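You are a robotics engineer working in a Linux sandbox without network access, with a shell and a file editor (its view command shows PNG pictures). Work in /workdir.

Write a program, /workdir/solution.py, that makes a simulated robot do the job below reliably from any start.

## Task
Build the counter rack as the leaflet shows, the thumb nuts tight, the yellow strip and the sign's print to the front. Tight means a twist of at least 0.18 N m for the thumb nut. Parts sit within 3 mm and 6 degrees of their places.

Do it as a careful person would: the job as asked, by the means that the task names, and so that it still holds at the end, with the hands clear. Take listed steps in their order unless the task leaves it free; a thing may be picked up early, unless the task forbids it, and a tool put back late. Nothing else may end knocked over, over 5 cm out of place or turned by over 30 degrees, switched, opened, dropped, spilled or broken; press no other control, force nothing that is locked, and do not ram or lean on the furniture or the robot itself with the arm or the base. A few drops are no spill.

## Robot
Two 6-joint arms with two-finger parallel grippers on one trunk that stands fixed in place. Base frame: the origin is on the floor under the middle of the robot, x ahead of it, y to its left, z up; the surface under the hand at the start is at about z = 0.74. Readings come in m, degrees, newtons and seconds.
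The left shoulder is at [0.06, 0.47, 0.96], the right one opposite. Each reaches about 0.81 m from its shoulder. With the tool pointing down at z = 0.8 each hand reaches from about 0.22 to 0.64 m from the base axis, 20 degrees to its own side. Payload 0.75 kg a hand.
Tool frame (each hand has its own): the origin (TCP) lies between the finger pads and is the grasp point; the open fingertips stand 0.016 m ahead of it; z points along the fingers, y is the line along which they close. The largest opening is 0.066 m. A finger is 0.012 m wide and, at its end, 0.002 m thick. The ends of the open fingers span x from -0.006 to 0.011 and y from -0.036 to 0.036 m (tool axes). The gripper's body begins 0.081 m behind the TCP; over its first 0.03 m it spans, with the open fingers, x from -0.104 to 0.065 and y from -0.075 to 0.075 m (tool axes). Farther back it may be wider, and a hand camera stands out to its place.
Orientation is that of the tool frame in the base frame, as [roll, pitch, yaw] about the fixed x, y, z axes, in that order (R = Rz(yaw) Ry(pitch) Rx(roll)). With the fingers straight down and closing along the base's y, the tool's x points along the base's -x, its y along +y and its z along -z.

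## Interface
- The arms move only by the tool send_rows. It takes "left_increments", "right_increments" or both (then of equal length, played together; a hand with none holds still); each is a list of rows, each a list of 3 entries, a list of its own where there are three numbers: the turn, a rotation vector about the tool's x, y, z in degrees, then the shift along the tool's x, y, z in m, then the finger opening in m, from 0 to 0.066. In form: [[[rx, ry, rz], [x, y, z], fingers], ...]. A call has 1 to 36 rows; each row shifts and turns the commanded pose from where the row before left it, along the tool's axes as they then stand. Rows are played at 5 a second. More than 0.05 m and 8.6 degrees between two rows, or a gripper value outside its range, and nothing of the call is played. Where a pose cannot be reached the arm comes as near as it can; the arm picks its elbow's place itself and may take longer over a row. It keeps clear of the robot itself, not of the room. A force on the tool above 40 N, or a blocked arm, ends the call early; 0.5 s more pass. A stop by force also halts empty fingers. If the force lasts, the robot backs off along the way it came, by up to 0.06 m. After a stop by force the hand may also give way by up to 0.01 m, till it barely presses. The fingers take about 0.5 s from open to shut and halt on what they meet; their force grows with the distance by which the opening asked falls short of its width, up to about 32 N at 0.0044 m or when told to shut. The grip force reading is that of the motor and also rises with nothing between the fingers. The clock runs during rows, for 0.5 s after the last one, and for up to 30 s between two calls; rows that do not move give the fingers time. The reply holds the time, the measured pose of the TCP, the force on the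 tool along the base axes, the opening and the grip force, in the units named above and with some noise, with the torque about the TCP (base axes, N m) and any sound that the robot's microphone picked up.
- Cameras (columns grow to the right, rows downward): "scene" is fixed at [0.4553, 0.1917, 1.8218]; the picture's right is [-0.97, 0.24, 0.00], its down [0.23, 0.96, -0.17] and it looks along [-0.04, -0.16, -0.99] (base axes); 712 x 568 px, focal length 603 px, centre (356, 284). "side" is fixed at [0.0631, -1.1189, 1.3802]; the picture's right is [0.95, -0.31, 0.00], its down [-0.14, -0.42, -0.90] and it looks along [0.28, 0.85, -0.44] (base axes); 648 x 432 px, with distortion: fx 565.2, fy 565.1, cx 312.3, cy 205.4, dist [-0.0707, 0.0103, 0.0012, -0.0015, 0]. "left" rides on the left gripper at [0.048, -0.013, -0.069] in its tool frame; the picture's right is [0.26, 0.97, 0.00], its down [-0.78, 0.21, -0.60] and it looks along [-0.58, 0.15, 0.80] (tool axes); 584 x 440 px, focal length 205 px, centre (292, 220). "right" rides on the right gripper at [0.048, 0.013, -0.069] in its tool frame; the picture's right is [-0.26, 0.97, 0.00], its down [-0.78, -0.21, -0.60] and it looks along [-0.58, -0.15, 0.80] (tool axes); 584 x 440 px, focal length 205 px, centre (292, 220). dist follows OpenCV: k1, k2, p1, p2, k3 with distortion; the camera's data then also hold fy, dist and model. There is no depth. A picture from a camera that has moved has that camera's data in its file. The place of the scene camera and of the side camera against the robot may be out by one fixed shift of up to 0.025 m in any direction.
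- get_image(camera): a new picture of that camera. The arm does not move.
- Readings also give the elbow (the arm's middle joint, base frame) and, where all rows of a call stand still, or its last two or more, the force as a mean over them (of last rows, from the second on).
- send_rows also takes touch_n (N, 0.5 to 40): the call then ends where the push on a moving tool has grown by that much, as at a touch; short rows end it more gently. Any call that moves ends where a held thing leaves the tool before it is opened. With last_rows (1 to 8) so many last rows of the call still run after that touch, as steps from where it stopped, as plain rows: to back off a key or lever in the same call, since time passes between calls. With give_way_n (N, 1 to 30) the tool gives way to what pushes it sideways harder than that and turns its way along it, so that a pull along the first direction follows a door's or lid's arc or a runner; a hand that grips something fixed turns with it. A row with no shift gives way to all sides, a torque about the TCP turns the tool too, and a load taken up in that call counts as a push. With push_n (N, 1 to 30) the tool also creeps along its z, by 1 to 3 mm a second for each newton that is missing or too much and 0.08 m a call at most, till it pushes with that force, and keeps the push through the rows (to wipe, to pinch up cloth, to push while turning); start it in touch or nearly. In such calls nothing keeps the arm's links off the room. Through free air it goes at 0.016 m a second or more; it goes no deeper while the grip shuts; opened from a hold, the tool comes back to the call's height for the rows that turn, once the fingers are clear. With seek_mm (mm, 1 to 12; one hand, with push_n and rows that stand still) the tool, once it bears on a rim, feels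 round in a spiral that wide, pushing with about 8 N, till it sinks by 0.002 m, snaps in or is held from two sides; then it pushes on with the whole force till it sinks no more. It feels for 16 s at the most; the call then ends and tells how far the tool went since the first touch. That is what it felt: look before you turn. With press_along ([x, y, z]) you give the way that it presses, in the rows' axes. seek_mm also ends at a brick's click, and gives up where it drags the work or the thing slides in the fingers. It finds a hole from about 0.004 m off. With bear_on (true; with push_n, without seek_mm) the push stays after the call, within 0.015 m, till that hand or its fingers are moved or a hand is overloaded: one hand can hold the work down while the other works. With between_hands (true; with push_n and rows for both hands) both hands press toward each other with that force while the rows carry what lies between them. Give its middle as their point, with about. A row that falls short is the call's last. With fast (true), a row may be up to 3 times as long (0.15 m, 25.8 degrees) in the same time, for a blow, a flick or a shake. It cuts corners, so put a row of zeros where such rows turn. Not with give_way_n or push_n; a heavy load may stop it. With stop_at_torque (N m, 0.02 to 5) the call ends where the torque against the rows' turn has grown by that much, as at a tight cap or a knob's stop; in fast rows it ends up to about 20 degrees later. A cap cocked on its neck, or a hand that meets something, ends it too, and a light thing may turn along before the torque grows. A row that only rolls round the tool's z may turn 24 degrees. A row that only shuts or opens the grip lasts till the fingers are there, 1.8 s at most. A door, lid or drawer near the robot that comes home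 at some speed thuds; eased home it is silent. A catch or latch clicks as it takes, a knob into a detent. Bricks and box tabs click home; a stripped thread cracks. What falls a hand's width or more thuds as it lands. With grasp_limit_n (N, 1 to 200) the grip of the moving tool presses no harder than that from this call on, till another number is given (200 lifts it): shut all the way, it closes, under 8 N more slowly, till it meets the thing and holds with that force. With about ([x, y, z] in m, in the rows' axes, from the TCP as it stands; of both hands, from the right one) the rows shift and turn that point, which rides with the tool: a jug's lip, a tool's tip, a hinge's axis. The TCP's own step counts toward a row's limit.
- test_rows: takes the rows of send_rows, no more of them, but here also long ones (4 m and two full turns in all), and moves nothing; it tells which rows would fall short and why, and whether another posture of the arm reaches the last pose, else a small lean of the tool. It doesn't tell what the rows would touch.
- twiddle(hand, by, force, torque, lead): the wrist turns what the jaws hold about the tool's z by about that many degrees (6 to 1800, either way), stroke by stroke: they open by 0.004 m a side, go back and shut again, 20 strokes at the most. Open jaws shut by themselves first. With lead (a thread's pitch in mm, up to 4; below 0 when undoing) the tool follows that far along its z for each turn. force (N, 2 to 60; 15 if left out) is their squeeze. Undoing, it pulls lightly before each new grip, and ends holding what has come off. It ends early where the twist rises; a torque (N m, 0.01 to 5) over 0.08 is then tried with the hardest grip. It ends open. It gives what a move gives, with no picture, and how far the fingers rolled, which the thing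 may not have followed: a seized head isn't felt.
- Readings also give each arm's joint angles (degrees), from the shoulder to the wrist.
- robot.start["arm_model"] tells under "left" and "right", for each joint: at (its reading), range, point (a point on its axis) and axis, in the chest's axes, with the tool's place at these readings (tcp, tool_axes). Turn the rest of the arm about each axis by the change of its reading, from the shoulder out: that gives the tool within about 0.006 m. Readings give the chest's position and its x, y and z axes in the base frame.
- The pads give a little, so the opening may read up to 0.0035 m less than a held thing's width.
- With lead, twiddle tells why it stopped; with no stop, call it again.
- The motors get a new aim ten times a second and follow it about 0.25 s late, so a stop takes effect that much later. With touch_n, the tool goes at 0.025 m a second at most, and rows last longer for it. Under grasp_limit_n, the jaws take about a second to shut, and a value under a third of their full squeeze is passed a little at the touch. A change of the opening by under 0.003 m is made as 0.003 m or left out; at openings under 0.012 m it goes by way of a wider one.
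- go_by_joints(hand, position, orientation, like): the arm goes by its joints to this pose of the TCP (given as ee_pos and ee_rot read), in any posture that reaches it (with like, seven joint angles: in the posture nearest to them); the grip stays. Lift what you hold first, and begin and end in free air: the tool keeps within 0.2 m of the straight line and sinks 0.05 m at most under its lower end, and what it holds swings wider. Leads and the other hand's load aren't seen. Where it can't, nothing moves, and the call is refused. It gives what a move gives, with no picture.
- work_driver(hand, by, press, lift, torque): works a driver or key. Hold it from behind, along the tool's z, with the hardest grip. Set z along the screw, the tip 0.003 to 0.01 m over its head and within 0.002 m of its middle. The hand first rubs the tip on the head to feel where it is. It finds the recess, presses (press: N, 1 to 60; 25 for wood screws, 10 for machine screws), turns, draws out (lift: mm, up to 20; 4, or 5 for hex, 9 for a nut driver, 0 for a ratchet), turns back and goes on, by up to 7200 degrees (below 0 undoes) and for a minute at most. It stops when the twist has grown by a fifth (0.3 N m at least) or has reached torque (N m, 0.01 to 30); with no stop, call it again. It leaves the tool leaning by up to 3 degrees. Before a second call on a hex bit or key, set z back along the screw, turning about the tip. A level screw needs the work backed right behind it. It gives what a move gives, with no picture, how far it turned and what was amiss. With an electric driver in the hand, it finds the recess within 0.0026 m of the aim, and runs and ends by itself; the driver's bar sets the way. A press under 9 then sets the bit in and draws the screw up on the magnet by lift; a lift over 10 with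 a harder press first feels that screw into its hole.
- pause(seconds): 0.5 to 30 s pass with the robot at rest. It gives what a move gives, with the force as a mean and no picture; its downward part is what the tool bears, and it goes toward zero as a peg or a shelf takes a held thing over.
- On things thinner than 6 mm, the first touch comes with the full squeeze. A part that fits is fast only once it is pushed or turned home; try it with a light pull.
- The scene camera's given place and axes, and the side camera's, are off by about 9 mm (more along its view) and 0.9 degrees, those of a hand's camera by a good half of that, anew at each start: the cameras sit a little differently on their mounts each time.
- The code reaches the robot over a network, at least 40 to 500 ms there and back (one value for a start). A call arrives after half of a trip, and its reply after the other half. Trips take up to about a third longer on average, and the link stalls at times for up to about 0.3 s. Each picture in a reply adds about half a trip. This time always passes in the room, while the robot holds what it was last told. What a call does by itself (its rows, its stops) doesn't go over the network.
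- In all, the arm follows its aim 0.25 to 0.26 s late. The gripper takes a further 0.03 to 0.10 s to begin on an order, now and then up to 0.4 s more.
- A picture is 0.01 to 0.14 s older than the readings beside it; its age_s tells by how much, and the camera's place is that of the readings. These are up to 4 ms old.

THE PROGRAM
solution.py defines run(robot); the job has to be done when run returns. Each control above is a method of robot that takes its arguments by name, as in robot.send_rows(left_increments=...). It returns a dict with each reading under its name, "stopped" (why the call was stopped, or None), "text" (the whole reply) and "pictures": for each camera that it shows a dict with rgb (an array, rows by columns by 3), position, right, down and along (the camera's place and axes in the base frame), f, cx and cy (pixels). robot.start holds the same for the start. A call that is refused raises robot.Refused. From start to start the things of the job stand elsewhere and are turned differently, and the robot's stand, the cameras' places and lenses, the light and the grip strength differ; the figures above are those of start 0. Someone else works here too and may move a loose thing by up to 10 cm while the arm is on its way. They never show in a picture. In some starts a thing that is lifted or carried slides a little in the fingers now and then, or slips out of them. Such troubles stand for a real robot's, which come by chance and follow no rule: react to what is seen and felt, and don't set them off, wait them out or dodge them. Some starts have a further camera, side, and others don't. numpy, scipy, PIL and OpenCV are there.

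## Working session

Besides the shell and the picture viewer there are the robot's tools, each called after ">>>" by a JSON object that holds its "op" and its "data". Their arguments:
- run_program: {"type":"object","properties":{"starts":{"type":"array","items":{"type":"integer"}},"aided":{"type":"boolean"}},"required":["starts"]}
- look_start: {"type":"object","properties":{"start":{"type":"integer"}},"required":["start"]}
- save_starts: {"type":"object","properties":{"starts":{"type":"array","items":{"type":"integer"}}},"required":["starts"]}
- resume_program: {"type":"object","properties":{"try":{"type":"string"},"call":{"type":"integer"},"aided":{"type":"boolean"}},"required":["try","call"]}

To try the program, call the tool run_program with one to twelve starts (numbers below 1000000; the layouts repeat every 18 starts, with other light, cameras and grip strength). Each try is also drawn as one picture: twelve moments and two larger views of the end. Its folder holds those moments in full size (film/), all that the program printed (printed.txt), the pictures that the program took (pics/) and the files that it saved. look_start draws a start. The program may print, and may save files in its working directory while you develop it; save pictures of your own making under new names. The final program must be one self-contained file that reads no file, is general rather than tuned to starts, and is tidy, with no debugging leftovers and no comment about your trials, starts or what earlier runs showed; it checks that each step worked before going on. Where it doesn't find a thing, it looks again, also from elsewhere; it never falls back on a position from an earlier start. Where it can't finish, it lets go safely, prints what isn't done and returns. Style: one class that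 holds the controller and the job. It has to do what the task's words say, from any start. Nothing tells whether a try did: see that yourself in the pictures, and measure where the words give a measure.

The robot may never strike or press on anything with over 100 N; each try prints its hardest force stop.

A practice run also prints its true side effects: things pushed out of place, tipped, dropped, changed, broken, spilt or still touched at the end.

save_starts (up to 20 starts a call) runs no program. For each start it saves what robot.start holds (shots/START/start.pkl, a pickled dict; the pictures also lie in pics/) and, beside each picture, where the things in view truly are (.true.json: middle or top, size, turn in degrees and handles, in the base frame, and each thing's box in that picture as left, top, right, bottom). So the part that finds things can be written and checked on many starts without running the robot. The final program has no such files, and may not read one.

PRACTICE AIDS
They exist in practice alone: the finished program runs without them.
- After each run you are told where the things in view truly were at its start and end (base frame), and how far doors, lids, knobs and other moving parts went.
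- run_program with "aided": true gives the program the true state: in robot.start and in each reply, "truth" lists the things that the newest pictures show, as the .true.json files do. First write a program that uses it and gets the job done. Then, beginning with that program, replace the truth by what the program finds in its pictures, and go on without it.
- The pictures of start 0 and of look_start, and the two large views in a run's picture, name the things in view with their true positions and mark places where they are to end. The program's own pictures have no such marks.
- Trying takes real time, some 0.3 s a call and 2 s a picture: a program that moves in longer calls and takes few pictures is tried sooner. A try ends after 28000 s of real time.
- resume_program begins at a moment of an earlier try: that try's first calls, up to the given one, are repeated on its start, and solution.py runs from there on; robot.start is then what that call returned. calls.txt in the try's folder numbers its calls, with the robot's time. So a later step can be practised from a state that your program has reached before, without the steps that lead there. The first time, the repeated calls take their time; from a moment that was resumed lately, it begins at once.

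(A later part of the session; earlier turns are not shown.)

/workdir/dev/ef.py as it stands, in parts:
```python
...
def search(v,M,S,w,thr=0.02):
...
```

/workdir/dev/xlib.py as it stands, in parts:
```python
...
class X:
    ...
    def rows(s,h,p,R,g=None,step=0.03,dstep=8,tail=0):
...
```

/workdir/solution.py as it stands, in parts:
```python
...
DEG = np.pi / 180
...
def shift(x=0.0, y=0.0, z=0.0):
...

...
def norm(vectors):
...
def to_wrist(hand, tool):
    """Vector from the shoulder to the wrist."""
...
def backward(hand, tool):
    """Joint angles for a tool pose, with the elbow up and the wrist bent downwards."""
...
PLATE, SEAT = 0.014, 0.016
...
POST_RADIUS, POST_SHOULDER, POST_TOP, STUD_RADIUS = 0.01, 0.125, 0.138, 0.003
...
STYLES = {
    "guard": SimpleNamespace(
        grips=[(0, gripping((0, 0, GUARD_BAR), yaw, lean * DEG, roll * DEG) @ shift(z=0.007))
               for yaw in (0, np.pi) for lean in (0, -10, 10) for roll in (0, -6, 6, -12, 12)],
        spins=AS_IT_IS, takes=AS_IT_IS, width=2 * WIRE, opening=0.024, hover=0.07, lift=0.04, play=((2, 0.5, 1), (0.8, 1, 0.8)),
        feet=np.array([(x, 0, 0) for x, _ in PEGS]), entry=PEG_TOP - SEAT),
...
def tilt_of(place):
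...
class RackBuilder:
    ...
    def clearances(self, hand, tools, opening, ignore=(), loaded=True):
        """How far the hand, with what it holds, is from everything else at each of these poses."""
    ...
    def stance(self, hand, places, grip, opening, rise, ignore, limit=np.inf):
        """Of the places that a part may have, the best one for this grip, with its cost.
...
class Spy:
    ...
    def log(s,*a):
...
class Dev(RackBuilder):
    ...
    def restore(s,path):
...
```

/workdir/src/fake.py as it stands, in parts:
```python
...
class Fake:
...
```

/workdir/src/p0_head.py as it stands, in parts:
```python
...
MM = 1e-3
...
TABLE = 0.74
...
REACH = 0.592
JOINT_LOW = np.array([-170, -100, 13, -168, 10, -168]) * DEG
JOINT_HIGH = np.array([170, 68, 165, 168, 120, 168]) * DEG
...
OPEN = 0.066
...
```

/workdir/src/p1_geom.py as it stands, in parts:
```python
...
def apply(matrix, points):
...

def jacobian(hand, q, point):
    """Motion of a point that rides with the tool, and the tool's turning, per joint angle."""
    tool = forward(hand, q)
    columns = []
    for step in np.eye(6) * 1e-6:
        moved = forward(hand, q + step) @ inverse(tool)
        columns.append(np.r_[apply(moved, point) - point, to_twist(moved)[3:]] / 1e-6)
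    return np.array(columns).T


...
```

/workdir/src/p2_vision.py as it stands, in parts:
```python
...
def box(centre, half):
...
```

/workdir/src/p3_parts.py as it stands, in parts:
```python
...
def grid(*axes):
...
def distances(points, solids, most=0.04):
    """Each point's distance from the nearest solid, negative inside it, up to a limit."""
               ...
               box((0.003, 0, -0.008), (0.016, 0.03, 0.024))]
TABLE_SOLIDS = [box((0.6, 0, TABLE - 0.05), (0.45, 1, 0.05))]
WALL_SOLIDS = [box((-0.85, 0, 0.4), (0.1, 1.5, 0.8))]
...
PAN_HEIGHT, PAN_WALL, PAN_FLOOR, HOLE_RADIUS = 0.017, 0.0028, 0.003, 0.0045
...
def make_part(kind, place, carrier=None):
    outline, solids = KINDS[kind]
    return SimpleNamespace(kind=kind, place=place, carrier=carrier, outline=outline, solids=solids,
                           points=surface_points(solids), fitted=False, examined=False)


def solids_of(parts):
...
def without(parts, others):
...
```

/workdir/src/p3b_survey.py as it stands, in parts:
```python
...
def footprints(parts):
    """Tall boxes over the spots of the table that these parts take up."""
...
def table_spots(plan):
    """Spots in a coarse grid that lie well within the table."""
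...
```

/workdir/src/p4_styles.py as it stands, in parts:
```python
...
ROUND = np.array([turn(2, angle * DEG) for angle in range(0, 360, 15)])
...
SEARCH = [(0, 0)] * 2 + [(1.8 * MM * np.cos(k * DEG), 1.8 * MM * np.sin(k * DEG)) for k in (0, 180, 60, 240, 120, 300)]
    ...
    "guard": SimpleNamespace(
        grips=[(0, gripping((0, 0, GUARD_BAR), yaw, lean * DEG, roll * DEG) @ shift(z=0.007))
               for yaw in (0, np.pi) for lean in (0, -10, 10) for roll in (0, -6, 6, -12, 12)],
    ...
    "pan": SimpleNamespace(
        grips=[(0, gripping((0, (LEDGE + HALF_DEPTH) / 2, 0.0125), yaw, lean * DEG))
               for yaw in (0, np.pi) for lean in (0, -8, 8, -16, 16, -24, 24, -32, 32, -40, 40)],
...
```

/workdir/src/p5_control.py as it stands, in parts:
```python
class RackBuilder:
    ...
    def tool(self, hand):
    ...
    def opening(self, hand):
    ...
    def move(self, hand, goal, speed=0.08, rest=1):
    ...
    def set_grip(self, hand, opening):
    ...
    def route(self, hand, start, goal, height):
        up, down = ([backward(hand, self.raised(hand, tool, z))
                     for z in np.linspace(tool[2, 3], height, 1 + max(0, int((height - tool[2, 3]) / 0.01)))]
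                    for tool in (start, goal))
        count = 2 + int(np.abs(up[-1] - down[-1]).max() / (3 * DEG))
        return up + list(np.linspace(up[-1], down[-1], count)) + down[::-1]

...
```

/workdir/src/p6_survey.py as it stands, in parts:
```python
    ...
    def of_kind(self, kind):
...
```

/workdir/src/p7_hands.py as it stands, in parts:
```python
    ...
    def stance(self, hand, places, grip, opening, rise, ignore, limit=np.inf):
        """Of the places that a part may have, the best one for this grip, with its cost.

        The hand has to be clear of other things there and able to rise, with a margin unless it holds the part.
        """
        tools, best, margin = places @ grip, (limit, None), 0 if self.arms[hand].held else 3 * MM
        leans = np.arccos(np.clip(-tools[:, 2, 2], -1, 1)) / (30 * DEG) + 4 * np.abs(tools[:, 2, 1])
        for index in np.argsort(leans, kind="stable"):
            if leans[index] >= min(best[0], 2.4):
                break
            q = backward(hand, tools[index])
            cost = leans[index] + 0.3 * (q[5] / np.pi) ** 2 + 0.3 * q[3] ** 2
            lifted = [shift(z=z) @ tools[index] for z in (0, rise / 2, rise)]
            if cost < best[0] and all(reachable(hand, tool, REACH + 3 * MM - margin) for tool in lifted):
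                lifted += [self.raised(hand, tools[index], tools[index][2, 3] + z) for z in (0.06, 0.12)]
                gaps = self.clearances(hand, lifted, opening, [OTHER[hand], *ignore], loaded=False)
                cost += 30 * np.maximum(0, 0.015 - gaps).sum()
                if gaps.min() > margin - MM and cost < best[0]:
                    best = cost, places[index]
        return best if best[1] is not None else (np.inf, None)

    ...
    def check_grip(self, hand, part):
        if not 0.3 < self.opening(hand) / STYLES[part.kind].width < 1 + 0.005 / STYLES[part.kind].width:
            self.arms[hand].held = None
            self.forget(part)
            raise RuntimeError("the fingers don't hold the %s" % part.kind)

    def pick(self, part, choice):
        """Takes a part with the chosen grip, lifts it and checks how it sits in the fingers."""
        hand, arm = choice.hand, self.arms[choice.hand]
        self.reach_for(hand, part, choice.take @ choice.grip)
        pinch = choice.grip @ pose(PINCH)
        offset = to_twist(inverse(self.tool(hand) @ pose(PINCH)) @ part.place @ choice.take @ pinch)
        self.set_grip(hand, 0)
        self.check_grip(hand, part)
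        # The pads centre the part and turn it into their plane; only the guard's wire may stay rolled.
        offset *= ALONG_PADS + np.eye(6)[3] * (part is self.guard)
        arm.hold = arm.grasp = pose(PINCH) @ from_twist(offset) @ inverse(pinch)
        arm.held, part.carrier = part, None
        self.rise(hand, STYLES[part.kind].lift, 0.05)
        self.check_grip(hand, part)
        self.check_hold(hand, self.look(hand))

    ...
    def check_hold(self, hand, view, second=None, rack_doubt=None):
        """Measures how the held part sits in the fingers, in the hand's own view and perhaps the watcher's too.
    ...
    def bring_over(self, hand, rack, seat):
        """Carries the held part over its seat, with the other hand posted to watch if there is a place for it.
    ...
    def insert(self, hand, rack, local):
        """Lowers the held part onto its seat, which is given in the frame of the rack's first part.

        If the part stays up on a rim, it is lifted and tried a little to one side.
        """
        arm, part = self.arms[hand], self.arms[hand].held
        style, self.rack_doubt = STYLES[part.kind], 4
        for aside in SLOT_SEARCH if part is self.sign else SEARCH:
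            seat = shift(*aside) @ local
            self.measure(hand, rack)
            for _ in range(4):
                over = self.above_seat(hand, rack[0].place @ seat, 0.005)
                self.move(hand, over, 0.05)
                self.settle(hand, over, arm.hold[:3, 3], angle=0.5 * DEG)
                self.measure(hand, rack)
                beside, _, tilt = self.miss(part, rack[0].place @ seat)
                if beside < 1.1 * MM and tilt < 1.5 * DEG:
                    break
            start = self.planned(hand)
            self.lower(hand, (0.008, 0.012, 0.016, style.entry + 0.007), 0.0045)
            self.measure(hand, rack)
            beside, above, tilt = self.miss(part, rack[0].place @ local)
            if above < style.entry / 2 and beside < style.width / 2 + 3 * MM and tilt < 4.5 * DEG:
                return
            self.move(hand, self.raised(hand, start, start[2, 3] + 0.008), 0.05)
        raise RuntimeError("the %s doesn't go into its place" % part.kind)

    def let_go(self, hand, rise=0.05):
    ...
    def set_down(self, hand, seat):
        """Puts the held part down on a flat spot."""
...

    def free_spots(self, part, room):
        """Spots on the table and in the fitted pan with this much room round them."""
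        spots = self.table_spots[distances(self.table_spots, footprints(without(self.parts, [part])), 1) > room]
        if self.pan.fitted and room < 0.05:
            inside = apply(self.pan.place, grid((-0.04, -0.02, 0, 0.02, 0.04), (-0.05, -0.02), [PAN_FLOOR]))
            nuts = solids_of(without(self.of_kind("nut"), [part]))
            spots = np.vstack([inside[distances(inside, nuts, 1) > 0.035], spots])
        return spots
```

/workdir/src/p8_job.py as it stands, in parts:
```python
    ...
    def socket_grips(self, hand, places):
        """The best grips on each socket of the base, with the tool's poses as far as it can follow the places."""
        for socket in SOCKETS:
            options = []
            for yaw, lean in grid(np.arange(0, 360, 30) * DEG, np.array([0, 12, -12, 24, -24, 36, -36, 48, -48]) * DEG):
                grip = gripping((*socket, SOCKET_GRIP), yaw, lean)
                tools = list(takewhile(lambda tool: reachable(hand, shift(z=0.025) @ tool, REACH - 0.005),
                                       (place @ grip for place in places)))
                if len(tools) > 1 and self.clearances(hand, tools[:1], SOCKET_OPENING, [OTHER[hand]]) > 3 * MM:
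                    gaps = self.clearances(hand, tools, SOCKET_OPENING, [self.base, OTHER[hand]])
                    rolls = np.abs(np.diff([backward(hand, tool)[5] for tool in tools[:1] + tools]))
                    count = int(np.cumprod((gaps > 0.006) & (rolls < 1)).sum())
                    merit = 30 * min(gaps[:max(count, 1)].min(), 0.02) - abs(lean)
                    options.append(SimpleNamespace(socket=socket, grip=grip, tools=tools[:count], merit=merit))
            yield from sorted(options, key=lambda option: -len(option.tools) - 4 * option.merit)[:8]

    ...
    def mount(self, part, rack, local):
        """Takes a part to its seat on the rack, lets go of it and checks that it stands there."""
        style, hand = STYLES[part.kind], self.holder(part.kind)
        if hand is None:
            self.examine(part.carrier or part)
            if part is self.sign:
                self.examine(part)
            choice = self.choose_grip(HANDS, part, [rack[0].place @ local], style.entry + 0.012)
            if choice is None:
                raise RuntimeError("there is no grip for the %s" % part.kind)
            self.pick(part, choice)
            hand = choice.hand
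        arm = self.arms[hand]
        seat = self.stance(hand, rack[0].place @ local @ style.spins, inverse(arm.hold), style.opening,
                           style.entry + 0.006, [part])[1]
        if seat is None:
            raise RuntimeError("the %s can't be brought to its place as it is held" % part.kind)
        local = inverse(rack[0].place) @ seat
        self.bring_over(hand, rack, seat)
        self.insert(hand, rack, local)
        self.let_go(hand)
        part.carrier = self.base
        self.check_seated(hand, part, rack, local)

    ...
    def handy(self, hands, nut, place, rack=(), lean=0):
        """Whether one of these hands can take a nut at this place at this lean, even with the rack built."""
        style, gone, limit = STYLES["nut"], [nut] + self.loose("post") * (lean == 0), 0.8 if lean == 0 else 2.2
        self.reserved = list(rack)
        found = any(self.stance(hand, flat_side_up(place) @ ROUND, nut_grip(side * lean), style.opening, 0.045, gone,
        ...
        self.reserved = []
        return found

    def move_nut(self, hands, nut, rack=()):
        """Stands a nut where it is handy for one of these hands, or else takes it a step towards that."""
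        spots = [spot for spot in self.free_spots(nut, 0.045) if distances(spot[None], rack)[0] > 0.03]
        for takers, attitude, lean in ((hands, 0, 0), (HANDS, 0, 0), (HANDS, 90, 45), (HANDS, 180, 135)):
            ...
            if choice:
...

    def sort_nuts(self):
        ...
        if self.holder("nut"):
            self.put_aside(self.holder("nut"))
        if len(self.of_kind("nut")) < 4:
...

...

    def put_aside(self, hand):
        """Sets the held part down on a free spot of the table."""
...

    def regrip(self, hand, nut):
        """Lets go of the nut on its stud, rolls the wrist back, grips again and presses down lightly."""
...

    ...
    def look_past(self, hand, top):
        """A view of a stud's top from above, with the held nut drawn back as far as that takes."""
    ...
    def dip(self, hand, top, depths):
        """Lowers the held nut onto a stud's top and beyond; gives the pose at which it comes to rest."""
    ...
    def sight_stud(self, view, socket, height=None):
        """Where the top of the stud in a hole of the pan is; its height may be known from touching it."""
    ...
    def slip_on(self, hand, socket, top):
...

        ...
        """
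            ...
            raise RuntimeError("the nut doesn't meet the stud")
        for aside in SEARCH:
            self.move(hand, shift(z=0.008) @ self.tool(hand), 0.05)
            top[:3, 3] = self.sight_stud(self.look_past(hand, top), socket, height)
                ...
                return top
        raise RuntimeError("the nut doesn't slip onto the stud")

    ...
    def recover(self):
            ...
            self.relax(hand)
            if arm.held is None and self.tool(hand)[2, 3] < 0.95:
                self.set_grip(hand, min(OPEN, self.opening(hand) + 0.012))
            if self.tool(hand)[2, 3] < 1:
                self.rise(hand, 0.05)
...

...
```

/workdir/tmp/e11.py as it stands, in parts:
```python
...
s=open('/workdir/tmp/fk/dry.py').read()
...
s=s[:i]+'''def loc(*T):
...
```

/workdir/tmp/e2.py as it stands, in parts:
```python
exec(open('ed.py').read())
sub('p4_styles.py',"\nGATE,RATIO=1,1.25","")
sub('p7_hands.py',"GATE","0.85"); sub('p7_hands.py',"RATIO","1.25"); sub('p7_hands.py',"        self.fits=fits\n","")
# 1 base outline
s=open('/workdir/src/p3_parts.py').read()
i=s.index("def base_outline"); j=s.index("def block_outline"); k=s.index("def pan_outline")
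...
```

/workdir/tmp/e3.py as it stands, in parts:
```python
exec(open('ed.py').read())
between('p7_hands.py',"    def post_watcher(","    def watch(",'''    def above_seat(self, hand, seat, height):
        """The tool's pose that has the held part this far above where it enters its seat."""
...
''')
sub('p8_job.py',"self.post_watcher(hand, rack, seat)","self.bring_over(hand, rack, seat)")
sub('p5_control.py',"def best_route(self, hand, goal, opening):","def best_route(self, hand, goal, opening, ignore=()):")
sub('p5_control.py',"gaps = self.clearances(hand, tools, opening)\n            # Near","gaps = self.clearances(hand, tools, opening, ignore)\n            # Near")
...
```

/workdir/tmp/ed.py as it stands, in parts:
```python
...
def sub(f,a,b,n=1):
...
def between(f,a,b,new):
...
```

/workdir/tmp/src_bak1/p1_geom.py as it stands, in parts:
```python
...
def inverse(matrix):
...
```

```bash
cd /workdir/tmp; python3 tr.py 034_start39 left pan 258 275 | cut -c1-120; python3 tr.py 034_start41 left pan 274 286 | cut -c1-120; for s in 20 35 40 42 26 45 48; do n=$(grep -A22 "PICK pan" ../runs/034_start$s/log.txt | grep -m1 "  held" | sed 's/^\[\([0-9]*\).*/\1/'); python3 tr.py 034_start$s left pan $((n-4)) $((n-2)) | cut -c1-100 | sed "s/^/$s: /"; done
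```

```text
258 7 [0.3385, 0.3142, 0.8267] [179.0, -27.9, 93.6] F [-0.3, 1.3, -7.1] 0.0453 0.1  
263 14 [0.2881, 0.6563, 1.0473] [-179.8, -3.5, 178.4] F [1.0, -0.3, -6.0] 0.0453 0.1  
265 img scene [([0.416, 0.418, 0.751], 95.0, 0)]
266 12 [0.3369, 0.4231, 0.874] [178.0, 29.3, 166.7] F [9.6, -1.1, -2.9] 0.066 0.0  
267 img left [([0.416, 0.418, 0.751], 95.0, 0)]
268 16 [0.352, 0.41, 0.8461] [-178.6, -26.8, 92.3] F [-7.7, 3.8, 0.7] 0.0341 0.0  
269 img left [([0.416, 0.418, 0.751], 95.0, 0)]
270 8 [0.3501, 0.4116, 0.7758] [-178.8, -27.5, 92.2] F [-1.5, 1.4, 3.9] 0.0341 0.0  
271 10 [0.3531, 0.4112, 0.7766] [-179.4, -27.2, 92.3] F [2.7, -0.7, 3.9] 0.0341 0.1  
272 5 [0.3547, 0.4107, 0.7648] [-179.6, -27.0, 92.0] F [-5.2, 3.5, 4.5] 0.0341 0.1  
273 2 [0.3549, 0.4102, 0.7642] [-179.4, -27.0, 92.0] F [-8.6, 5.0, 5.0] 0.0146 23.3  
274 8 [0.3531, 0.4105, 0.8143] [-178.7, -27.3, 92.0] F [-0.9, 0.6, -11.4] 0.0146 22.2  
275 img left [([0.419, 0.418, 0.8], 95.0, 1)]
276 14 [0.2966, 0.6596, 1.041] [-179.6, -1.4, 176.4] F [2.4, 1.4, -3.4] 0.012 0.1  
277 img scene [([0.398, 0.4, 0.751], -87.0, 0)]
278 13 [0.3305, 0.412, 0.8765] [177.3, 31.3, 163.2] F [8.4, -1.1, -2.0] 0.0658 0.0  
279 img left [([0.398, 0.4, 0.751], -87.0, 0)]
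280 14 [0.4746, 0.4054, 0.8348] [179.1, 23.9, 89.6] F [-6.9, -1.2, 0.9] 0.0339 0.0  
281 img left [([0.398, 0.4, 0.751], -87.0, 0)]
282 8 [0.4696, 0.4009, 0.7689] [179.4, 23.3, 89.6] F [3.1, 1.1, 3.4] 0.0339 0.2  
283 5 [0.4707, 0.4008, 0.7613] [179.3, 23.4, 89.6] F [-11.0, 1.9, 12.7] 0.0344 2.3  
284 2 [0.4716, 0.3994, 0.7615] [179.2, 23.6, 89.9] F [-8.9, 2.2, 13.2] 0.0143 26.4  
285 8 [0.4718, 0.4, 0.8072] [179.1, 23.3, 88.6] F [1.2, -0.4, -9.9] 0.0143 25.9  
286 img left [([0.401, 0.402, 0.795], -89.0, 1)]
20: 317 10 [0.5265, 0.296, 0.7692] [-179.4, 21.4, 77.6] F [3.9, -0.4, 3.2] 0.0336 0.0  
20: 318 5 [0.5247, 0.2958, 0.7583] [-178.9, 21.5, 77.9] F [-12.1, 4.1, 4.7] 0.0336 0.5  
20: 319 2 [0.5259, 0.2955, 0.7583] [-179.3, 21.6, 77.5] F [-8.0, 3.1, 7.9] 0.0144 28.6  
35: 246 10 [0.4907, 0.3484, 0.7752] [-179.1, 24.5, 94.3] F [3.4, -1.1, 3.9] 0.0339 0.0  
35: 247 5 [0.4898, 0.3484, 0.7623] [-178.4, 24.5, 94.9] F [-10.5, 0.6, 5.7] 0.0339 0.1  
35: 248 2 [0.4905, 0.3483, 0.7626] [-178.8, 24.7, 94.4] F [-8.0, -0.2, 4.9] 0.0145 21.2  
40: 238 8 [0.4035, 0.3767, 0.7715] [179.6, 0.5, 88.7] F [0.3, -1.2, 5.2] 0.0339 0.1  
40: 239 5 [0.4034, 0.3769, 0.7598] [179.6, 0.5, 88.7] F [0.2, -0.2, 4.5] 0.0339 0.0  
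40: 240 2 [0.4033, 0.3768, 0.7596] [179.6, 0.7, 88.6] F [-0.4, -1.1, 8.7] 0.0144 32.7  
42: 255 10 [0.4323, 0.421, 0.774] [-176.5, -0.9, 104.0] F [1.3, 0.2, 4.3] 0.034 0.0  
42: 256 5 [0.4311, 0.4218, 0.7611] [-176.4, -1.0, 104.1] F [-0.7, -1.0, 4.4] 0.034 0.2  
42: 257 2 [0.4315, 0.422, 0.7607] [-176.6, -0.9, 104.1] F [3.0, -1.0, 9.1] 0.0144 31.0  
26: 336 10 [0.3874, 0.3405, 0.7698] [179.4, -24.3, 74.3] F [1.2, -0.6, 3.7] 0.0339 0.1  
26: 337 5 [0.3889, 0.3393, 0.7587] [179.4, -24.4, 74.0] F [-7.8, 5.1, 7.0] 0.0339 0.1  
26: 338 2 [0.39, 0.3388, 0.7589] [179.3, -24.4, 74.1] F [-6.3, 4.7, 8.1] 0.0144 33.1  
45: 247 10 [0.4387, 0.4326, 0.7725] [-177.3, 0.4, 90.3] F [1.9, -0.2, 5.3] 0.0338 0.1  
45: 248 5 [0.4385, 0.4327, 0.7608] [-177.2, 0.4, 90.3] F [1.9, 0.5, 4.3] 0.0338 0.0  
45: 249 2 [0.4385, 0.4327, 0.7604] [-177.3, 0.4, 90.3] F [3.2, -0.3, 7.9] 0.0145 29.7  
48: 254 10 [0.4995, 0.3992, 0.7764] [-179.4, 26.0, 95.9] F [-0.6, -0.9, 3.0] 0.0339 0.0  
48: 255 5 [0.5006, 0.4, 0.7656] [-179.2, 25.9, 96.4] F [-9.6, 0.0, 4.4] 0.0339 0.0  
48: 256 2 [0.5015, 0.3998, 0.7656] [-179.7, 26.0, 96.0] F [-3.0, 1.0, 4.6] 0.0145 33.1  
```

View /workdir/tmp/a.png

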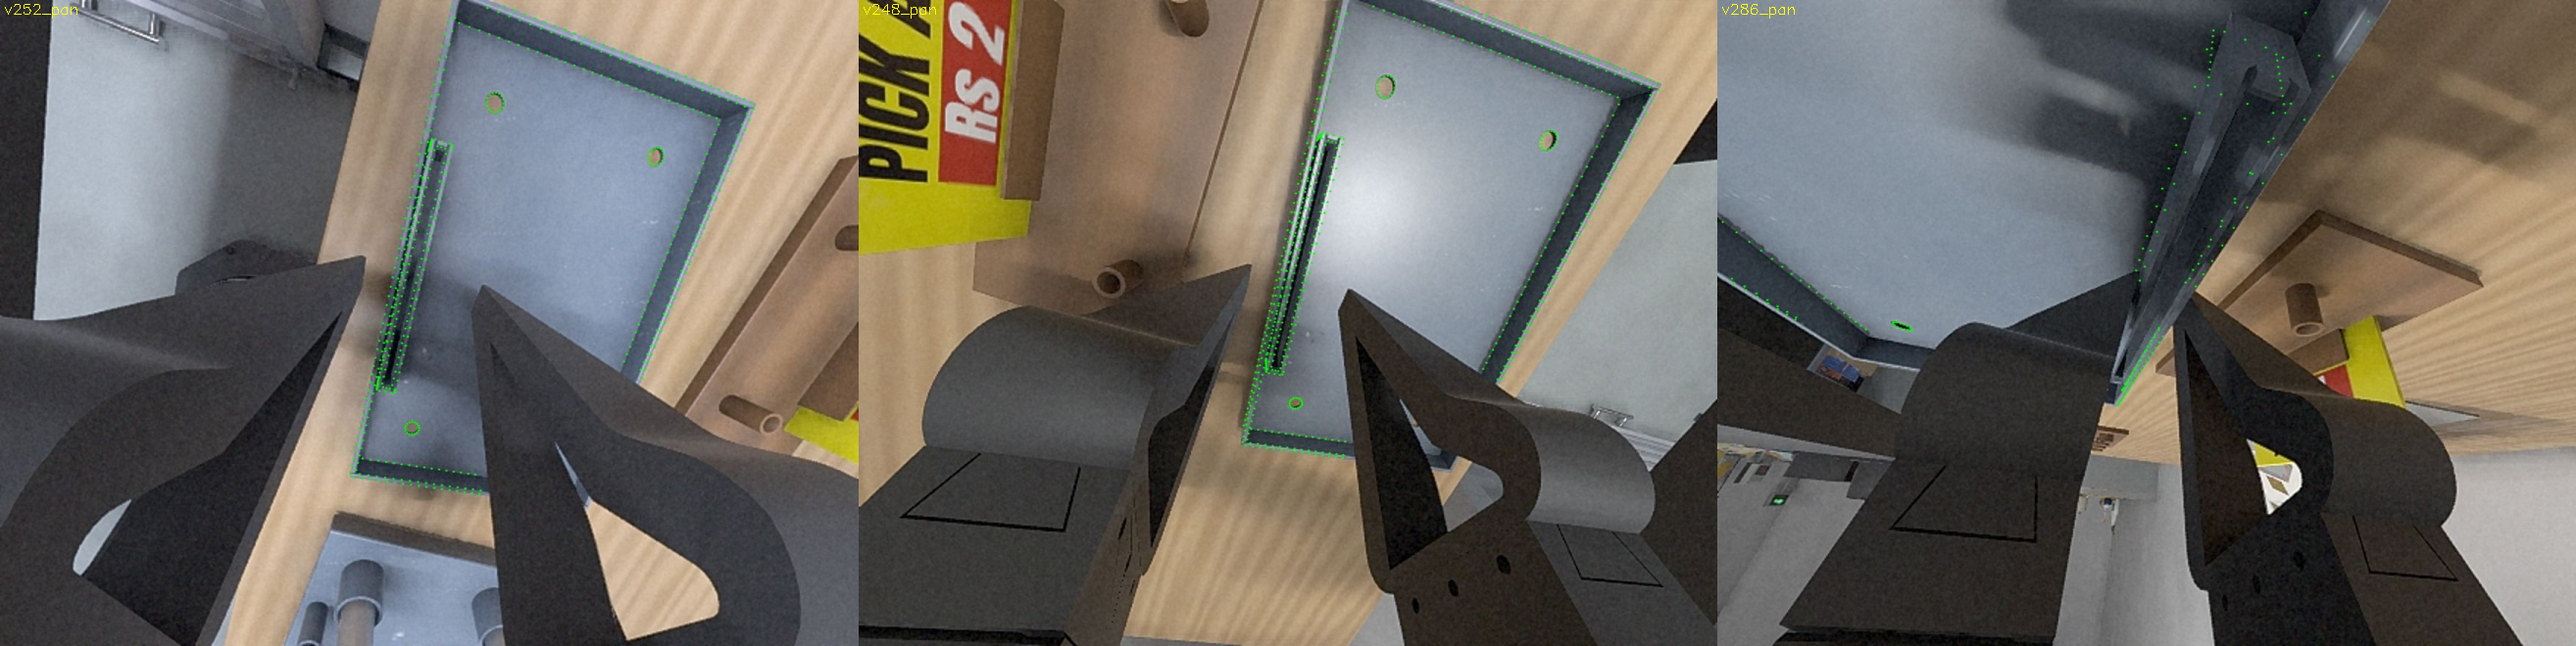

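```bash
cd /workdir/tmp; grep -v "  fit" ../runs/034_start29/log.txt | awk -F'[][]' '$2>=62 && $2<=87' | cut -c1-330; cat > ck.py <<'E'
import sys,pickle; sys.path[:0]=['/workdir','/workdir/src']
import numpy as np, solution as S, fake
from solution import *
def load(run,name):
    C=pickle.load(open(f'/workdir/runs/{run}/calls.pkl','rb'))
    n=int([l for l in open(f'/workdir/runs/{run}/log.txt') if 'CHECKPOINT '+name in l][0].split(']')[0][1:])
    d=S.Dev(fake.Fake(0)); d.restore(f'/workdir/runs/{run}/ck_{name}.pkl'); d.reading=[c[3] for c in C if c[0]<=n and c[1]=='send_rows'][-1]; return d
E
cat > t62.py <<'E'
from ck import *
d=load('034_start36','post4'); st=STYLES['pan']; seat=d.base.place@shift(z=SEAT+POST_SHOULDER); print(d.pan.place[:3,3],d.base.place[:3,3])
for c,g in st.grips:
    T=d.pan.place@st.takes@g; u=seat@g
    print(round(180-tilt_of(u)/DEG),'put',round(d.stance('left',seat[None],g,st.opening,.025,[d.pan])[0],1),round(norm(to_wrist('left',u)),3),(backward('left',u)/DEG).round(),'take',round(d.stance('left',d.pan.place@st.takes,g,st.opening,.05,[d.pan])[0],1),(backward('left',T[0])/DEG).round(),(d.clearances('left',T,st.opening,[d.pan,'right'])*1e3).round())
E
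python3 t62.py
```

```text
[62] settle right True 0 [-0.7  0.2 -1.1] -> [-0.7  0.2 -1.1] [ 0.  -0.1  0. ]
[66]   held [ 3.5 -0.2  2.3  0.7  1.2  0. ] open 0.0198 [([0.347, -0.321, 0.771], -175.0, 180, [0.756, 0.787])]
[77] nut examined True [-3, 4, -1] tilt 89 [([0.395, -0.519, 0.754], 149.0, 94, [0.734, 0.774])]
[77] PICK nut right cost 4.1 lean 49 40 [ 14.  43. 102. -36.  75. 154.] [  3.  61.  55.   2. 104.   2.] to [ 0.484 -0.444  0.74 ]
[81] settle right True 1 [ 1.8  0.9 -0.7] -> [-0.1  0.1  0.2] [ 0.2 -0.1 -0.1]
[85]   held [-0.3 -0.2  0.6  3.5 -9.4  0. ] open 0.0264 [([0.396, -0.519, 0.772], 148.0, 94, [0.753, 0.792])]
[86] EXTRA send_rows {'right hand out of reach, approached as far as the arm can': 'row 23 (row 23: joint 5 at its end (1 is at the shoulder); short by 0.006 m and 8.0 degrees)'}
[86] FAULT the right arm fell short on its way ['sort_nuts', 'move_nut', 'set_down', 'travel']
[0.3422 0.3335 0.74  ] [0.403  0.0189 0.739 ]
1 put inf 0.627 [ -48.   66.   11.    0.  102. -134.] take 0.4 [-35.  15. 141.   0.  24.  47.] [ 4.  2. -5. -0.]
8 put inf 0.607 [ -46.   66.   11.   -6.   97. -133.] take 0.6 [-40.  18. 136.  10.  32.  33.] [ 4.  2. -3. -1.]
8 put inf 0.647 [ -49.   66.   11.    6.  107. -134.] take inf [-30.  14. 145. -21.  18.  71.] [ 1.  2. -8. -1.]
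16 put inf 0.588 [ -43.   52.   39.  -12.   78. -128.] take 0.9 [-43.  21. 132.  15.  41.  26.] [ 3.  1. -2. -1.]
16 put inf 0.666 [ -51.   67.   11.   12.  112. -134.] take inf [-25.  14. 148. -55.  16. 110.] [ -1.   1. -10.  -1.]
24 put 1.0 0.569 [ -41.   47.   51.  -20.   68. -122.] take 1.2 [-46.  25. 127.  18.  49.  21.] [ 3.  1.  0. -1.]
24 put inf 0.684 [ -53.   68.   11.   18.  117. -133.] take inf [-18.  15. 151. -82.  22. 143.] [ -4.   1. -12.  -1.]
32 put 1.3 0.552 [ -39.   43.   60.  -30.   60. -114.] take 1.5 [-49.  30. 122.  20.  58.  18.] [ 3.  1.  2. -2.]
32 put inf 0.701 [ -54.   70.   11.   24.  122. -132.] take inf [-12.  18. 152. -94.  30. 162.] [ -7.   1. -15.  -2.]
40 put 1.6 0.536 [ -37.   42.   67.  -41.   54. -103.] take 1.7 [-51.  35. 117.  21.  66.  16.] [ 3.  0.  1. -7.]
40 put inf 0.717 [ -55.   71.   11.   30.  126. -130.] take inf [ -5.  23. 153. -98.  39. 174.] [ -8.  -1. -15.  -1.]
1 put inf 0.631 [-48.  66.  11.   0. 102.  46.] take 1.0 [ -34.   15.  142.   -0.   24. -132.] [ -3.   2. -11.  -0.]
8 put inf 0.651 [-50.  66.  11.   6. 107.  46.] take inf [ -29.   14.  145.  -22.   17. -107.] [ -5.   2. -13.  -1.]
8 put inf 0.612 [-46.  66.  11.  -6.  97.  47.] take 0.9 [ -39.   17.  137.   10.   32. -146.] [ 2.  2. -7. -1.]
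16 put inf 0.67 [-52.  67.  11.  12. 112.  46.] take inf [-23.  14. 149. -57.  16. -67.] [ -7.   1. -15.  -1.]
16 put inf 0.592 [-44.  54.  36. -12.  80.  51.] take 1.1 [ -43.   20.  133.   16.   40. -154.] [ 3.  1. -3. -1.]
24 put inf 0.688 [-53.  69.  11.  18. 117.  46.] take inf [-17.  16. 151. -83.  22. -34.] [-10.  -2. -17.  -1.]
24 put 0.9 0.573 [-42.  48.  49. -20.  69.  57.] take 1.4 [ -46.   24.  128.   19.   49. -159.] [ 3.  1.  1. -1.]
32 put inf 0.705 [-54.  70.  11.  24. 122.  48.] take inf [-10.  19. 153. -95.  30. -16.] [-12.  -5. -19.  -2.]
32 put 1.2 0.555 [-40.  44.  58. -29.  61.  65.] take 1.7 [ -48.   29.  123.   20.   57. -162.] [ 3.  1.  2. -2.]
40 put inf 0.72 [-56.  72.  11.  30. 126.  50.] take inf [ -4.  24. 153. -99.  40.  -4.] [-13.  -8. -18.  -7.]
40 put 1.7 0.539 [-38.  42.  65. -41.  55.  75.] take 2.0 [ -50.   34.  118.   22.   66. -164.] [ 3.  1.  2. -1.]
```

```bash
cd /workdir/runs; for s in 35 40 42 26 39 41 45 48; do echo $s $(awk '/===== nut/{if(n!="")printf "%d ",n; n=0} /DIP/{n++} END{print n}' 034_start$s/log.txt) '| lower' $(awk '/=====/{if(n!="")printf "%d ",n; n=0} /LOWER . of 4/{n++} END{print n}' 034_start$s/log.txt); done; sed -n '/= nut 3/,/= nut 4/p' 034_start35/log.txt | grep "DIP\|stud\|FAULT\|  held\|fit.*nut" | cut -c1-175 | grep -v "sd" | head -36;  sed -n '/= nut 3/,/= nut 4/p' 034_start35/log.txt | grep -m1 PICK
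```

```text
35 3 2 12 2 | lower 0 0 0 1 1 1 1 1 1 0 0 0 0 1 0
40 2 2 5 2 | lower 0 0 0 1 1 1 1 1 1 0 0 0 0 1 0
42 2 2 2 2 | lower 0 0 0 1 1 1 1 1 1 0 0 0 0 1 0
26 2 5 2 3 | lower 0 0 0 1 1 1 1 1 2 0 0 0 0 1 0
39 2 2 2 2 | lower 0 0 0 1 2 1 1 1 1 0 0 0 0 2 0
41 2 2 2 2 | lower 0 0 0 1 1 1 1 1 1 0 0 0 0 1 0
45 2 2 2 2 | lower 0 0 0 1 1 1 1 1 1 0 0 0 0 1 0
48 2 2 2 2 | lower 0 0 0 1 1 1 1 1 1 0 0 0 0 2 0
[518]   held [-0.7 -0.  -0.6 -0.1 -0.2  0. ] open 0.0261 [([0.439, -0.345, 0.783], 90.0, 0, [0.767, 0.799])]
[522]   stud [1.  1.2 0. ]
[529] DIP top [445.9 -84.3 895.3] rest [ 2.   1.9 -2.1] F [7.2, 8.2, 16.6] (array([ 89.8,  42.4, 169. ]), 'tilt', 0, 'yaw', -136, [0.894, 0.925])
[532]   stud [1.7 2.2 0. ]
[539] DIP top [452.4 -87.  893.1] rest [ 1.9  0.2 -0. ] F [-5.2, -5.4, 9.6] (array([ 94.9,  49.4, 169. ]), 'tilt', 1, 'yaw', -136, [0.894, 0.925])
[542]   stud [2.  2.3 0. ]
[548] DIP top [452.6 -86.6 893.1] rest [2.  1.5 0.1] F [-0.2, 0.3, 12.4] (array([ 92.9,  49.4, 169. ]), 'tilt', 1, 'yaw', -136, [0.894, 0.925])
[551]   stud [1.7 2.3 0. ]
[556] DIP top [454.3 -86.8 893.1] rest [ 1.7  0.8 -0.1] F [7.6, 5.7, 16.8] (array([ 94.9,  51.4, 169. ]), 'tilt', 1, 'yaw', -136, [0.894, 0.925])
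[559]   stud [1.8 2.1 0. ]
[562] DIP top [450.8 -86.9 893.1] rest [ 2.7  0.6 -0.1] F [9.2, 8.6, 18.3] (array([ 94.9,  48.4, 169. ]), 'tilt', 1, 'yaw', -136, [0.894, 0.925])
[565]   stud [-0.4  1.1  0. ]
[570] DIP top [452.6 -86.1 893.1] rest [ 2.2  1.2 -0.7] F [10.9, 11.3, 15.4] (array([ 92.9,  49.4, 169. ]), 'tilt', 6, 'yaw', -136, [0.892, 0.926])
[573]   stud [-0.1 -0.3  0. ]
[576] DIP top [450.4 -90.8 893.1] rest [1.9 0.8 0.5] F [5.5, 6.1, 14.3] (array([ 97.8,  47.3, 170. ]), 'tilt', 6, 'yaw', -136, [0.893, 0.927])
[579]   stud [-0.1  0.8  0. ]
[582] DIP top [451.  -86.8 893.1] rest [ 1.1  1.1 -0.2] F [8.9, 9.8, 15.8] (array([ 93.8,  46.4, 170. ]), 'tilt', 5, 'yaw', -136, [0.893, 0.927])
[585]   stud [1.  1.4 0. ]
[590] DIP top [453.3 -89.1 893.1] rest [1.3 1.1 0.2] F [1.3, 1.7, 14.9] (array([ 95.9,  49.3, 170. ]), 'tilt', 5, 'yaw', -136, [0.893, 0.927])
[590] FAULT the nut doesn't slip onto the stud ['fit_nut', 'start_nut', 'slip_on']
[597]   stud [0.9 2.  0. ]
[603] DIP top [446.  -83.7 894.6] rest [ 0.7  1.7 -0.7] F [-9.1, -9.3, 2.7] (array([ 88.,  44., 169.]), 'tilt', 4, 'yaw', -135, [0.893, 0.926])
[606]   stud [1. 2. 0.]
[611] DIP top [452.  -87.1 893.9] rest [2.3 0.1 0.1] F [2.1, 3.2, 13.7] (array([ 94.9,  48.4, 170. ]), 'tilt', 3, 'yaw', -136, [0.893, 0.926])
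[614]   stud [1.2 2.2 0. ]
[620] DIP top [452.1 -86.9 893.9] rest [ 1.1  0.1 -4.1] F [2.7, 2.0, 11.8] (array([ 92.9,  49.4, 165. ]), 'tilt', 1, 'yaw', -136, [0.89, 0.921])
[508] PICK nut right cost 0.1 lean 0 0 [ 18.  27. 109.  -0.  44.   3.] [ 44.  42.  51.  -0.  86. -16.] to [ 0.4488 -0.088   0.8902]
```

```bash
cd /workdir/tmp; cat > t63.py <<'E'
import glob,re,numpy as np
num=lambda s:[float(x) for x in s.split()]
for f in sorted(glob.glob('/workdir/runs/03[34]_start*/log.txt')):
    L=open(f).read().split('\n'); name=None; rows=[]
    def flush():
        if len(rows)>2: print(f[14:25],name); [print('    ',*r) for r in rows[:9]]
        elif rows: OK.append(rows)
    OK=globals().setdefault('OK',[])
    for l in L:
        if '=====' in l: flush(); rows=[]; name=l.split('=====')[1][:6]
        m=re.search(r'settle (\w+) (\w+) (\d+) \[(.*?)\] -> \[(.*?)\] \[(.*?)\]',l)
        if m: st=(m[2][0],int(m[3]),num(m[5])[:2])
        m=re.search(r'DIP top \[(.*?)\] rest \[(.*?)\] F \[(.*?)\]',l)
        if m: rows.append((num(m[1])[:2],*st,num(m[2])))
    flush()
A=np.array([r[1][3]+r[1][4]+r[0][4] for r in OK if len(r)==2]); print(len(A)); print(A.mean(0).round(2),A.std(0).round(2),np.abs(A).max(0))
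E
python3 t63.py
```

```text
033_start27  nut 3
     [348.5, 10.2] F 6 [-1.4, -1.5] [-0.4, 0.9, -1.9]
     [354.4, 6.8] F 6 [1.4, -0.2] [1.4, 0.9, 0.4]
     [348.4, 10.4] T 2 [-0.3, 0.6] [-1.8, 0.7, -0.7]
     [354.5, 6.8] T 2 [-0.1, -0.4] [0.8, 0.3, 2.2]
     [354.7, 7.0] T 3 [-0.6, 0.2] [0.5, -0.0, 1.4]
     [356.8, 6.9] F 6 [0.6, 0.6] [1.6, 0.8, -0.1]
     [353.0, 7.5] T 5 [0.2, 0.6] [0.4, -0.5, -3.9]
033_start43  nut 1
     [419.6, 157.4] T 2 [0.5, 0.0] [1.3, -0.5, -1.1]
     [413.6, 153.5] T 3 [0.5, -0.1] [3.4, -2.3, 0.1]
     [413.3, 153.3] T 1 [0.0, 0.4] [0.8, -0.5, -4.0]
033_start43  nut 2
     [325.0, 152.0] T 4 [-0.0, -0.8] [2.7, -2.8, 0.6]
     [319.4, 155.1] T 4 [-0.6, -0.2] [2.3, -3.0, 0.0]
     [320.8, 153.3] T 4 [-0.0, -0.2] [-0.3, 0.3, -3.8]
033_start43  nut 3
     [408.3, -32.3] T 2 [0.1, 0.3] [0.4, 2.3, -2.1]
     [416.2, -31.5] T 1 [-0.1, -0.4] [2.8, -0.1, -0.0]
     [416.0, -32.9] T 1 [-0.1, 0.5] [0.4, 0.7, -4.0]
034_start26  nut 2
     [359.2, 106.4] T 5 [-0.4, -0.2] [1.2, -1.6, -0.2]
     [354.9, 111.1] T 1 [-0.5, -0.2] [2.0, -1.6, -0.1]
     [356.3, 110.8] T 0 [0.2, -0.0] [2.1, -1.9, -0.2]
     [358.5, 110.6] T 1 [-0.3, -0.1] [2.0, -2.3, -0.1]
     [355.1, 110.2] T 1 [-0.4, 0.3] [0.4, -0.5, -4.0]
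034_start26  nut 4
     [350.2, -80.0] T 1 [-0.3, 0.3] [1.2, 2.9, -0.4]
     [357.8, -76.5] T 2 [-0.6, -0.2] [1.0, 1.5, 0.0]
     [358.1, -76.3] T 5 [0.4, 0.1] [0.7, 0.4, -3.8]
034_start35  nut 1
     [454.5, 107.2] F 6 [-0.5, -0.1] [1.6, -0.8, -3.6]
     [449.3, 102.6] T 3 [0.2, 0.7] [2.8, -1.3, 0.0]
     [449.3, 101.7] F 6 [-0.5, -1.9] [0.5, -2.6, -3.7]
034_start35  nut 3
     [445.9, -84.3] T 3 [-0.0, 0.2] [2.0, 1.9, -2.1]
     [452.4, -87.0] T 4 [0.1, -0.3] [1.9, 0.2, -0.0]
     [452.6, -86.6] T 3 [0.3, -0.0] [2.0, 1.5, 0.1]
     [454.3, -86.8] T 2 [-0.4, 0.0] [1.7, 0.8, -0.1]
     [450.8, -86.9] T 0 [-0.0, -0.3] [2.7, 0.6, -0.1]
     [452.6, -86.1] T 2 [0.1, -0.2] [2.2, 1.2, -0.7]
     [450.4, -90.8] T 0 [0.2, -0.1] [1.9, 0.8, 0.5]
     [451.0, -86.8] T 0 [-0.1, 0.0] [1.1, 1.1, -0.2]
     [453.3, -89.1] T 2 [-0.3, -0.2] [1.3, 1.1, 0.2]
034_start40  nut 3
     [359.8, -7.7] T 3 [-0.0, 0.3] [-0.3, 0.7, -1.2]
     [366.3, -10.6] T 3 [0.1, -0.5] [2.6, 2.5, -0.5]
     [367.2, -8.6] T 3 [0.5, 0.4] [2.3, 2.1, -0.2]
     [368.8, -9.1] T 4 [-0.2, -0.3] [2.0, 2.6, -0.3]
     [365.6, -8.2] T 4 [0.0, 0.6] [1.9, 0.0, -4.0]
43
[-0.08 -0.03  0.47 -0.14 -3.99  1.49  0.15 -0.64] [0.34 0.26 0.61 0.64 0.21 0.7  1.7  1.13] [0.7 0.7 1.7 1.8 4.6 3.3 2.9 3. ]
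```

```bash
cd /workdir/tmp; cat > e4.py <<'E'
exec(open('ed.py').read())
sub('p4_styles.py',"@ shift(z=0.007))","@ shift(z=0.004))")
sub('p4_styles.py',"/ 2, 0.0125), yaw","/ 2, 0.0135), yaw")
sub('p3_parts.py',"box((0.6, 0, TABLE - 0.05), (0.45, 1, 0.05))","box((0.6, 0, TABLE - 0.052), (0.45, 1, 0.05))")
sub('p7_hands.py',"if not 0.3 < self.opening","if not 0.2 < self.opening")
sub('p1_geom.py',"def jacobian(",'''def stretch(hand, tool):
    """The cost of a pose near the end of the reach, where the joints' friction tells most."""
    return 40 * max(0, norm(to_wrist(hand, tool)) - REACH + 0.025)


def jacobian(''')
sub('p7_hands.py',"""            cost = leans[index] + 0.3 * (q[5] / np.pi) ** 2 + 0.3 * q[3] ** 2
            lifted = [shift(z=z) @ tools[index] for z in (0, rise / 2, rise)]
""","""            lifted = [shift(z=z) @ tools[index] for z in (0, rise / 2, rise)]
            cost = leans[index] + 0.3 * (q[5] / np.pi) ** 2 + 0.3 * q[3] ** 2 + stretch(hand, lifted[-1])
""")
sub('p8_job.py',"0.02) - abs(lean)\n","0.02) - abs(lean) - stretch(hand, tools[0])\n")
sub('p8_job.py',"0.8 if lean == 0 else 2.2","1.3 if lean == 0 else 2.4")
sub('p5_control.py',"return up + list(np.linspace(up[-1], down[-1], count)) + down[::-1]","return np.clip(up + list(np.linspace(up[-1], down[-1], count)) + down[::-1], JOINT_LOW - DEG, JOINT_HIGH + DEG)")
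sub('p8_job.py',"""            if arm.held is None and self.tool(hand)[2, 3] < 0.95:
                self.set_grip(hand, min(OPEN, self.opening(hand) + 0.012))
""","""            if arm.held is None and arm.grip == 0:
                self.set_grip(hand, min(OPEN, self.opening(hand) + 0.02))
""")
# put back
between('p8_job.py',"    def put_aside(","    def regrip(","")
s=open('/workdir/src/p8_job.py').read().replace("self.put_aside(","self.put_back("); open('/workdir/src/p8_job.py','w').write(s)
between('p7_hands.py',"    def free_spots(",None,'''    def put_back(self, hand):
        """Returns the held part to where it was taken from."""
        part = self.arms[hand].held
        carrier, local = part.home
        if carrier is None:
            return self.set_down(hand, local)
        self.insert(hand, [carrier], local)
        self.let_go(hand)
        part.place, part.carrier = carrier.place @ local, carrier
''')
sub('p8_job.py',"    def move_nut(",'''    def free_spots(self, nut):
        """Spots in the fitted pan and on the table with room for a nut and the fingers round it."""
        spots = self.table_spots[distances(self.table_spots, footprints(without(self.parts, [nut])), 1) > 0.045]
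        if self.pan.fitted:
            inside = apply(self.pan.place, grid((-0.04, -0.02, 0, 0.02, 0.04), (-0.05, -0.02), [PAN_FLOOR]))
            nuts = solids_of(without(self.of_kind("nut"), [nut]))
            spots = np.vstack([inside[distances(inside, nuts, 1) > 0.035], spots])
        return spots

    def move_nut(''')
sub('p8_job.py',"self.free_spots(nut, 0.045)","self.free_spots(nut)")
sub('p7_hands.py',"""        arm.held, part.carrier = part, None
""","""        home = part.place @ choice.take if STYLES[part.kind].spins is ROUND else part.place
        part.home = part.carrier, inverse(part.carrier.place) @ home if part.carrier else home
        arm.held, part.carrier = part, None
""")
sub('p3_parts.py',"fitted=False, examined=False)","fitted=False, examined=False, home=None)")
sub('p8_job.py',"""        if seat is None:
            raise RuntimeError("the %s can't be brought to its place as it is held" % part.kind)
        local = inverse(rack[0].place) @ seat
        self.bring_over(hand, rack, seat)
""","""        if seat is None:
            self.put_back(hand)
            raise RuntimeError("the %s can't be brought to its place as it is held" % part.kind)
        local = inverse(rack[0].place) @ seat
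""")
sub('p7_hands.py',"""        style, self.rack_doubt = STYLES[part.kind], 4
""","""        style, self.rack_doubt = STYLES[part.kind], 4
        self.bring_over(hand, rack, rack[0].place @ local)
""")
sub('p8_job.py',"""        if seat is None:
            raise RuntimeError("the nut can't be brought""","""        if seat is None:
            self.put_back(hand)
            raise RuntimeError("the nut can't be brought""")
between('p8_job.py',"        for aside in SEARCH:\n            self.move(hand, shift(z=0.008)","        raise RuntimeError(\"the nut doesn't slip onto",'''        for aside in 0.65 * np.array(SEARCH):
            self.move(hand, shift(z=0.008) @ self.tool(hand), 0.05)
            view, depth = self.look_past(hand, top), arm.hold[2, 3]
            self.check_hold(hand, view)
            arm.hold[2, 3], top[:3, 3] = depth, self.sight_stud(view, socket, height)
            if 2.2 * MM < height - self.dip(hand, shift(*aside) @ top, [0.007])[2, 3] < 6 * MM:
                return top
''')
E
python3 e4.py; cd ../src; ./mk.sh xa.py; timeout 560 bash /workdir/tmp/fk/all.sh | grep -v "is built"; cd /workdir/tmp/fk; for n in $(seq 0 17); do echo $n $(grep WATCHER $n/log.txt | awk '{print substr($3,1,1) $NF}') '|' $(grep "PICK" $n/log.txt | grep -v "PICK nut" | awk '{print $9}') '|' $(grep -c "PICK nut" $n/log.txt); done | paste - -
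```

```text
built
Traceback (most recent call last):	  File "/workdir/tmp/fk/dry.py", line 3, in <module>	    import numpy as np, solution as S, fake, lib	  File "/workdir/src/lib.py", line 16, in <module>	    if os.pa
0 T48 T64 T56 T40 T48 T40 T56 | 0 35 25 0 0 24 24 | 10	1 T56 T64 T56 T40 T48 T40 T56 | 0 35 25 0 0 24 24 | 7
2 T56 T64 T64 T40 T48 T40 T72 | 0 35 20 0 0 24 24 | 7	3 T56 T64 T56 T40 T48 T24 T56 | 0 35 25 0 0 16 24 | 7
4 T56 T40 T56 T40 T48 T32 T64 | 0 35 30 0 0 0 0 | 7	5 T56 T64 T56 T40 T48 T24 T56 | 0 35 25 0 0 16 24 | 7
6 T48 T64 T56 T48 T48 T32 T64 | 0 40 30 0 0 0 0 | 7	7 T40 T64 T56 T40 T48 T40 T72 | 0 40 30 0 0 0 0 | 7
8 T56 T64 T56 T40 T48 T24 T56 | 0 40 25 0 0 32 34 | 7	9 T48 T48 T56 T48 T40 T40 T64 | 0 40 45 5 0 0 0 | 7
10 T56 T56 T48 T40 T48 T24 T56 | 0 50 35 10 0 16 12 | 7	11 T48 T64 T56 T40 T48 T40 T64 | 0 40 25 0 0 24 24 | 8
12 T48 T64 T56 T40 T48 T40 T64 | 0 40 25 0 0 24 24 | 7	13 T56 T56 T48 T40 T48 T24 T56 | 0 50 35 10 0 16 12 | 8
14 T40 T72 T56 T48 T48 T32 T64 | 0 50 45 10 0 0 0 | 7	15 T48 T64 T56 T40 T48 T40 T64 | 0 40 25 0 0 24 24 | 7
16 T48 T64 T56 T40 T48 T40 T64 | 0 40 25 0 0 24 24 | 7	17 T48 T64 T56 T40 T48 T40 T72 | 0 40 25 0 0 32 24 | 7
```

```bash
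cd /workdir/tmp/fk; tail -4 a.txt; cat b.txt | paste - - -; sed -n 14,18p /workdir/src/lib.py | cut -c1-200; python3 dry.py 0 1 2 3 > a.txt 2>&1 & python3 dry.py 4 5 6 7 8 > b.txt 2>&1; wait; cat a.txt b.txt | paste - - -
```

```text
  File "/workdir/src/lib.py", line 16, in <module>
    if os.path.exists('/workdir/tmp/a.png'): os.remove('/workdir/tmp/a.png')
                                             ~~~~~~~~~^^^^^^^^^^^^^^^^^^^^^^
FileNotFoundError: [Errno 2] No such file or directory: '/workdir/tmp/a.png'
== layout 9	The rack is built.	calls 531 t 1198 cpu 25
== layout 10	The rack is built.	calls 528 t 1186 cpu 22
== layout 11	The rack is built.	calls 547 t 1225 cpu 38
== layout 12	The rack is built.	calls 529 t 1185 cpu 22
== layout 13	The rack is built.	calls 546 t 1216 cpu 21
== layout 14	The rack is built.	calls 551 t 1243 cpu 26
== layout 15	The rack is built.	calls 528 t 1178 cpu 22
== layout 16	The rack is built.	calls 528 t 1182 cpu 22
== layout 17	The rack is built.	calls 528 t 1179 cpu 28
    return im
import os
if os.path.exists('/workdir/tmp/a.png'): os.remove('/workdir/tmp/a.png')
def sheet(ims,cols,out='/workdir/tmp/a.png'):
    h=max(i.shape[0] for i in ims); w=max(i.shape[1] for i in ims)
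== layout 0	The rack is built.	calls 584 t 1313 cpu 39
== layout 1	The rack is built.	calls 529 t 1185 cpu 24
== layout 2	The rack is built.	calls 548 t 1240 cpu 29
== layout 3	The rack is built.	calls 528 t 1182 cpu 21
== layout 4	The rack is built.	calls 531 t 1207 cpu 32
== layout 5	The rack is built.	calls 528 t 1177 cpu 23
== layout 6	The rack is built.	calls 528 t 1186 cpu 27
== layout 7	The rack is built.	calls 529 t 1191 cpu 21
== layout 8	The rack is built.	calls 550 t 1249 cpu 31
```

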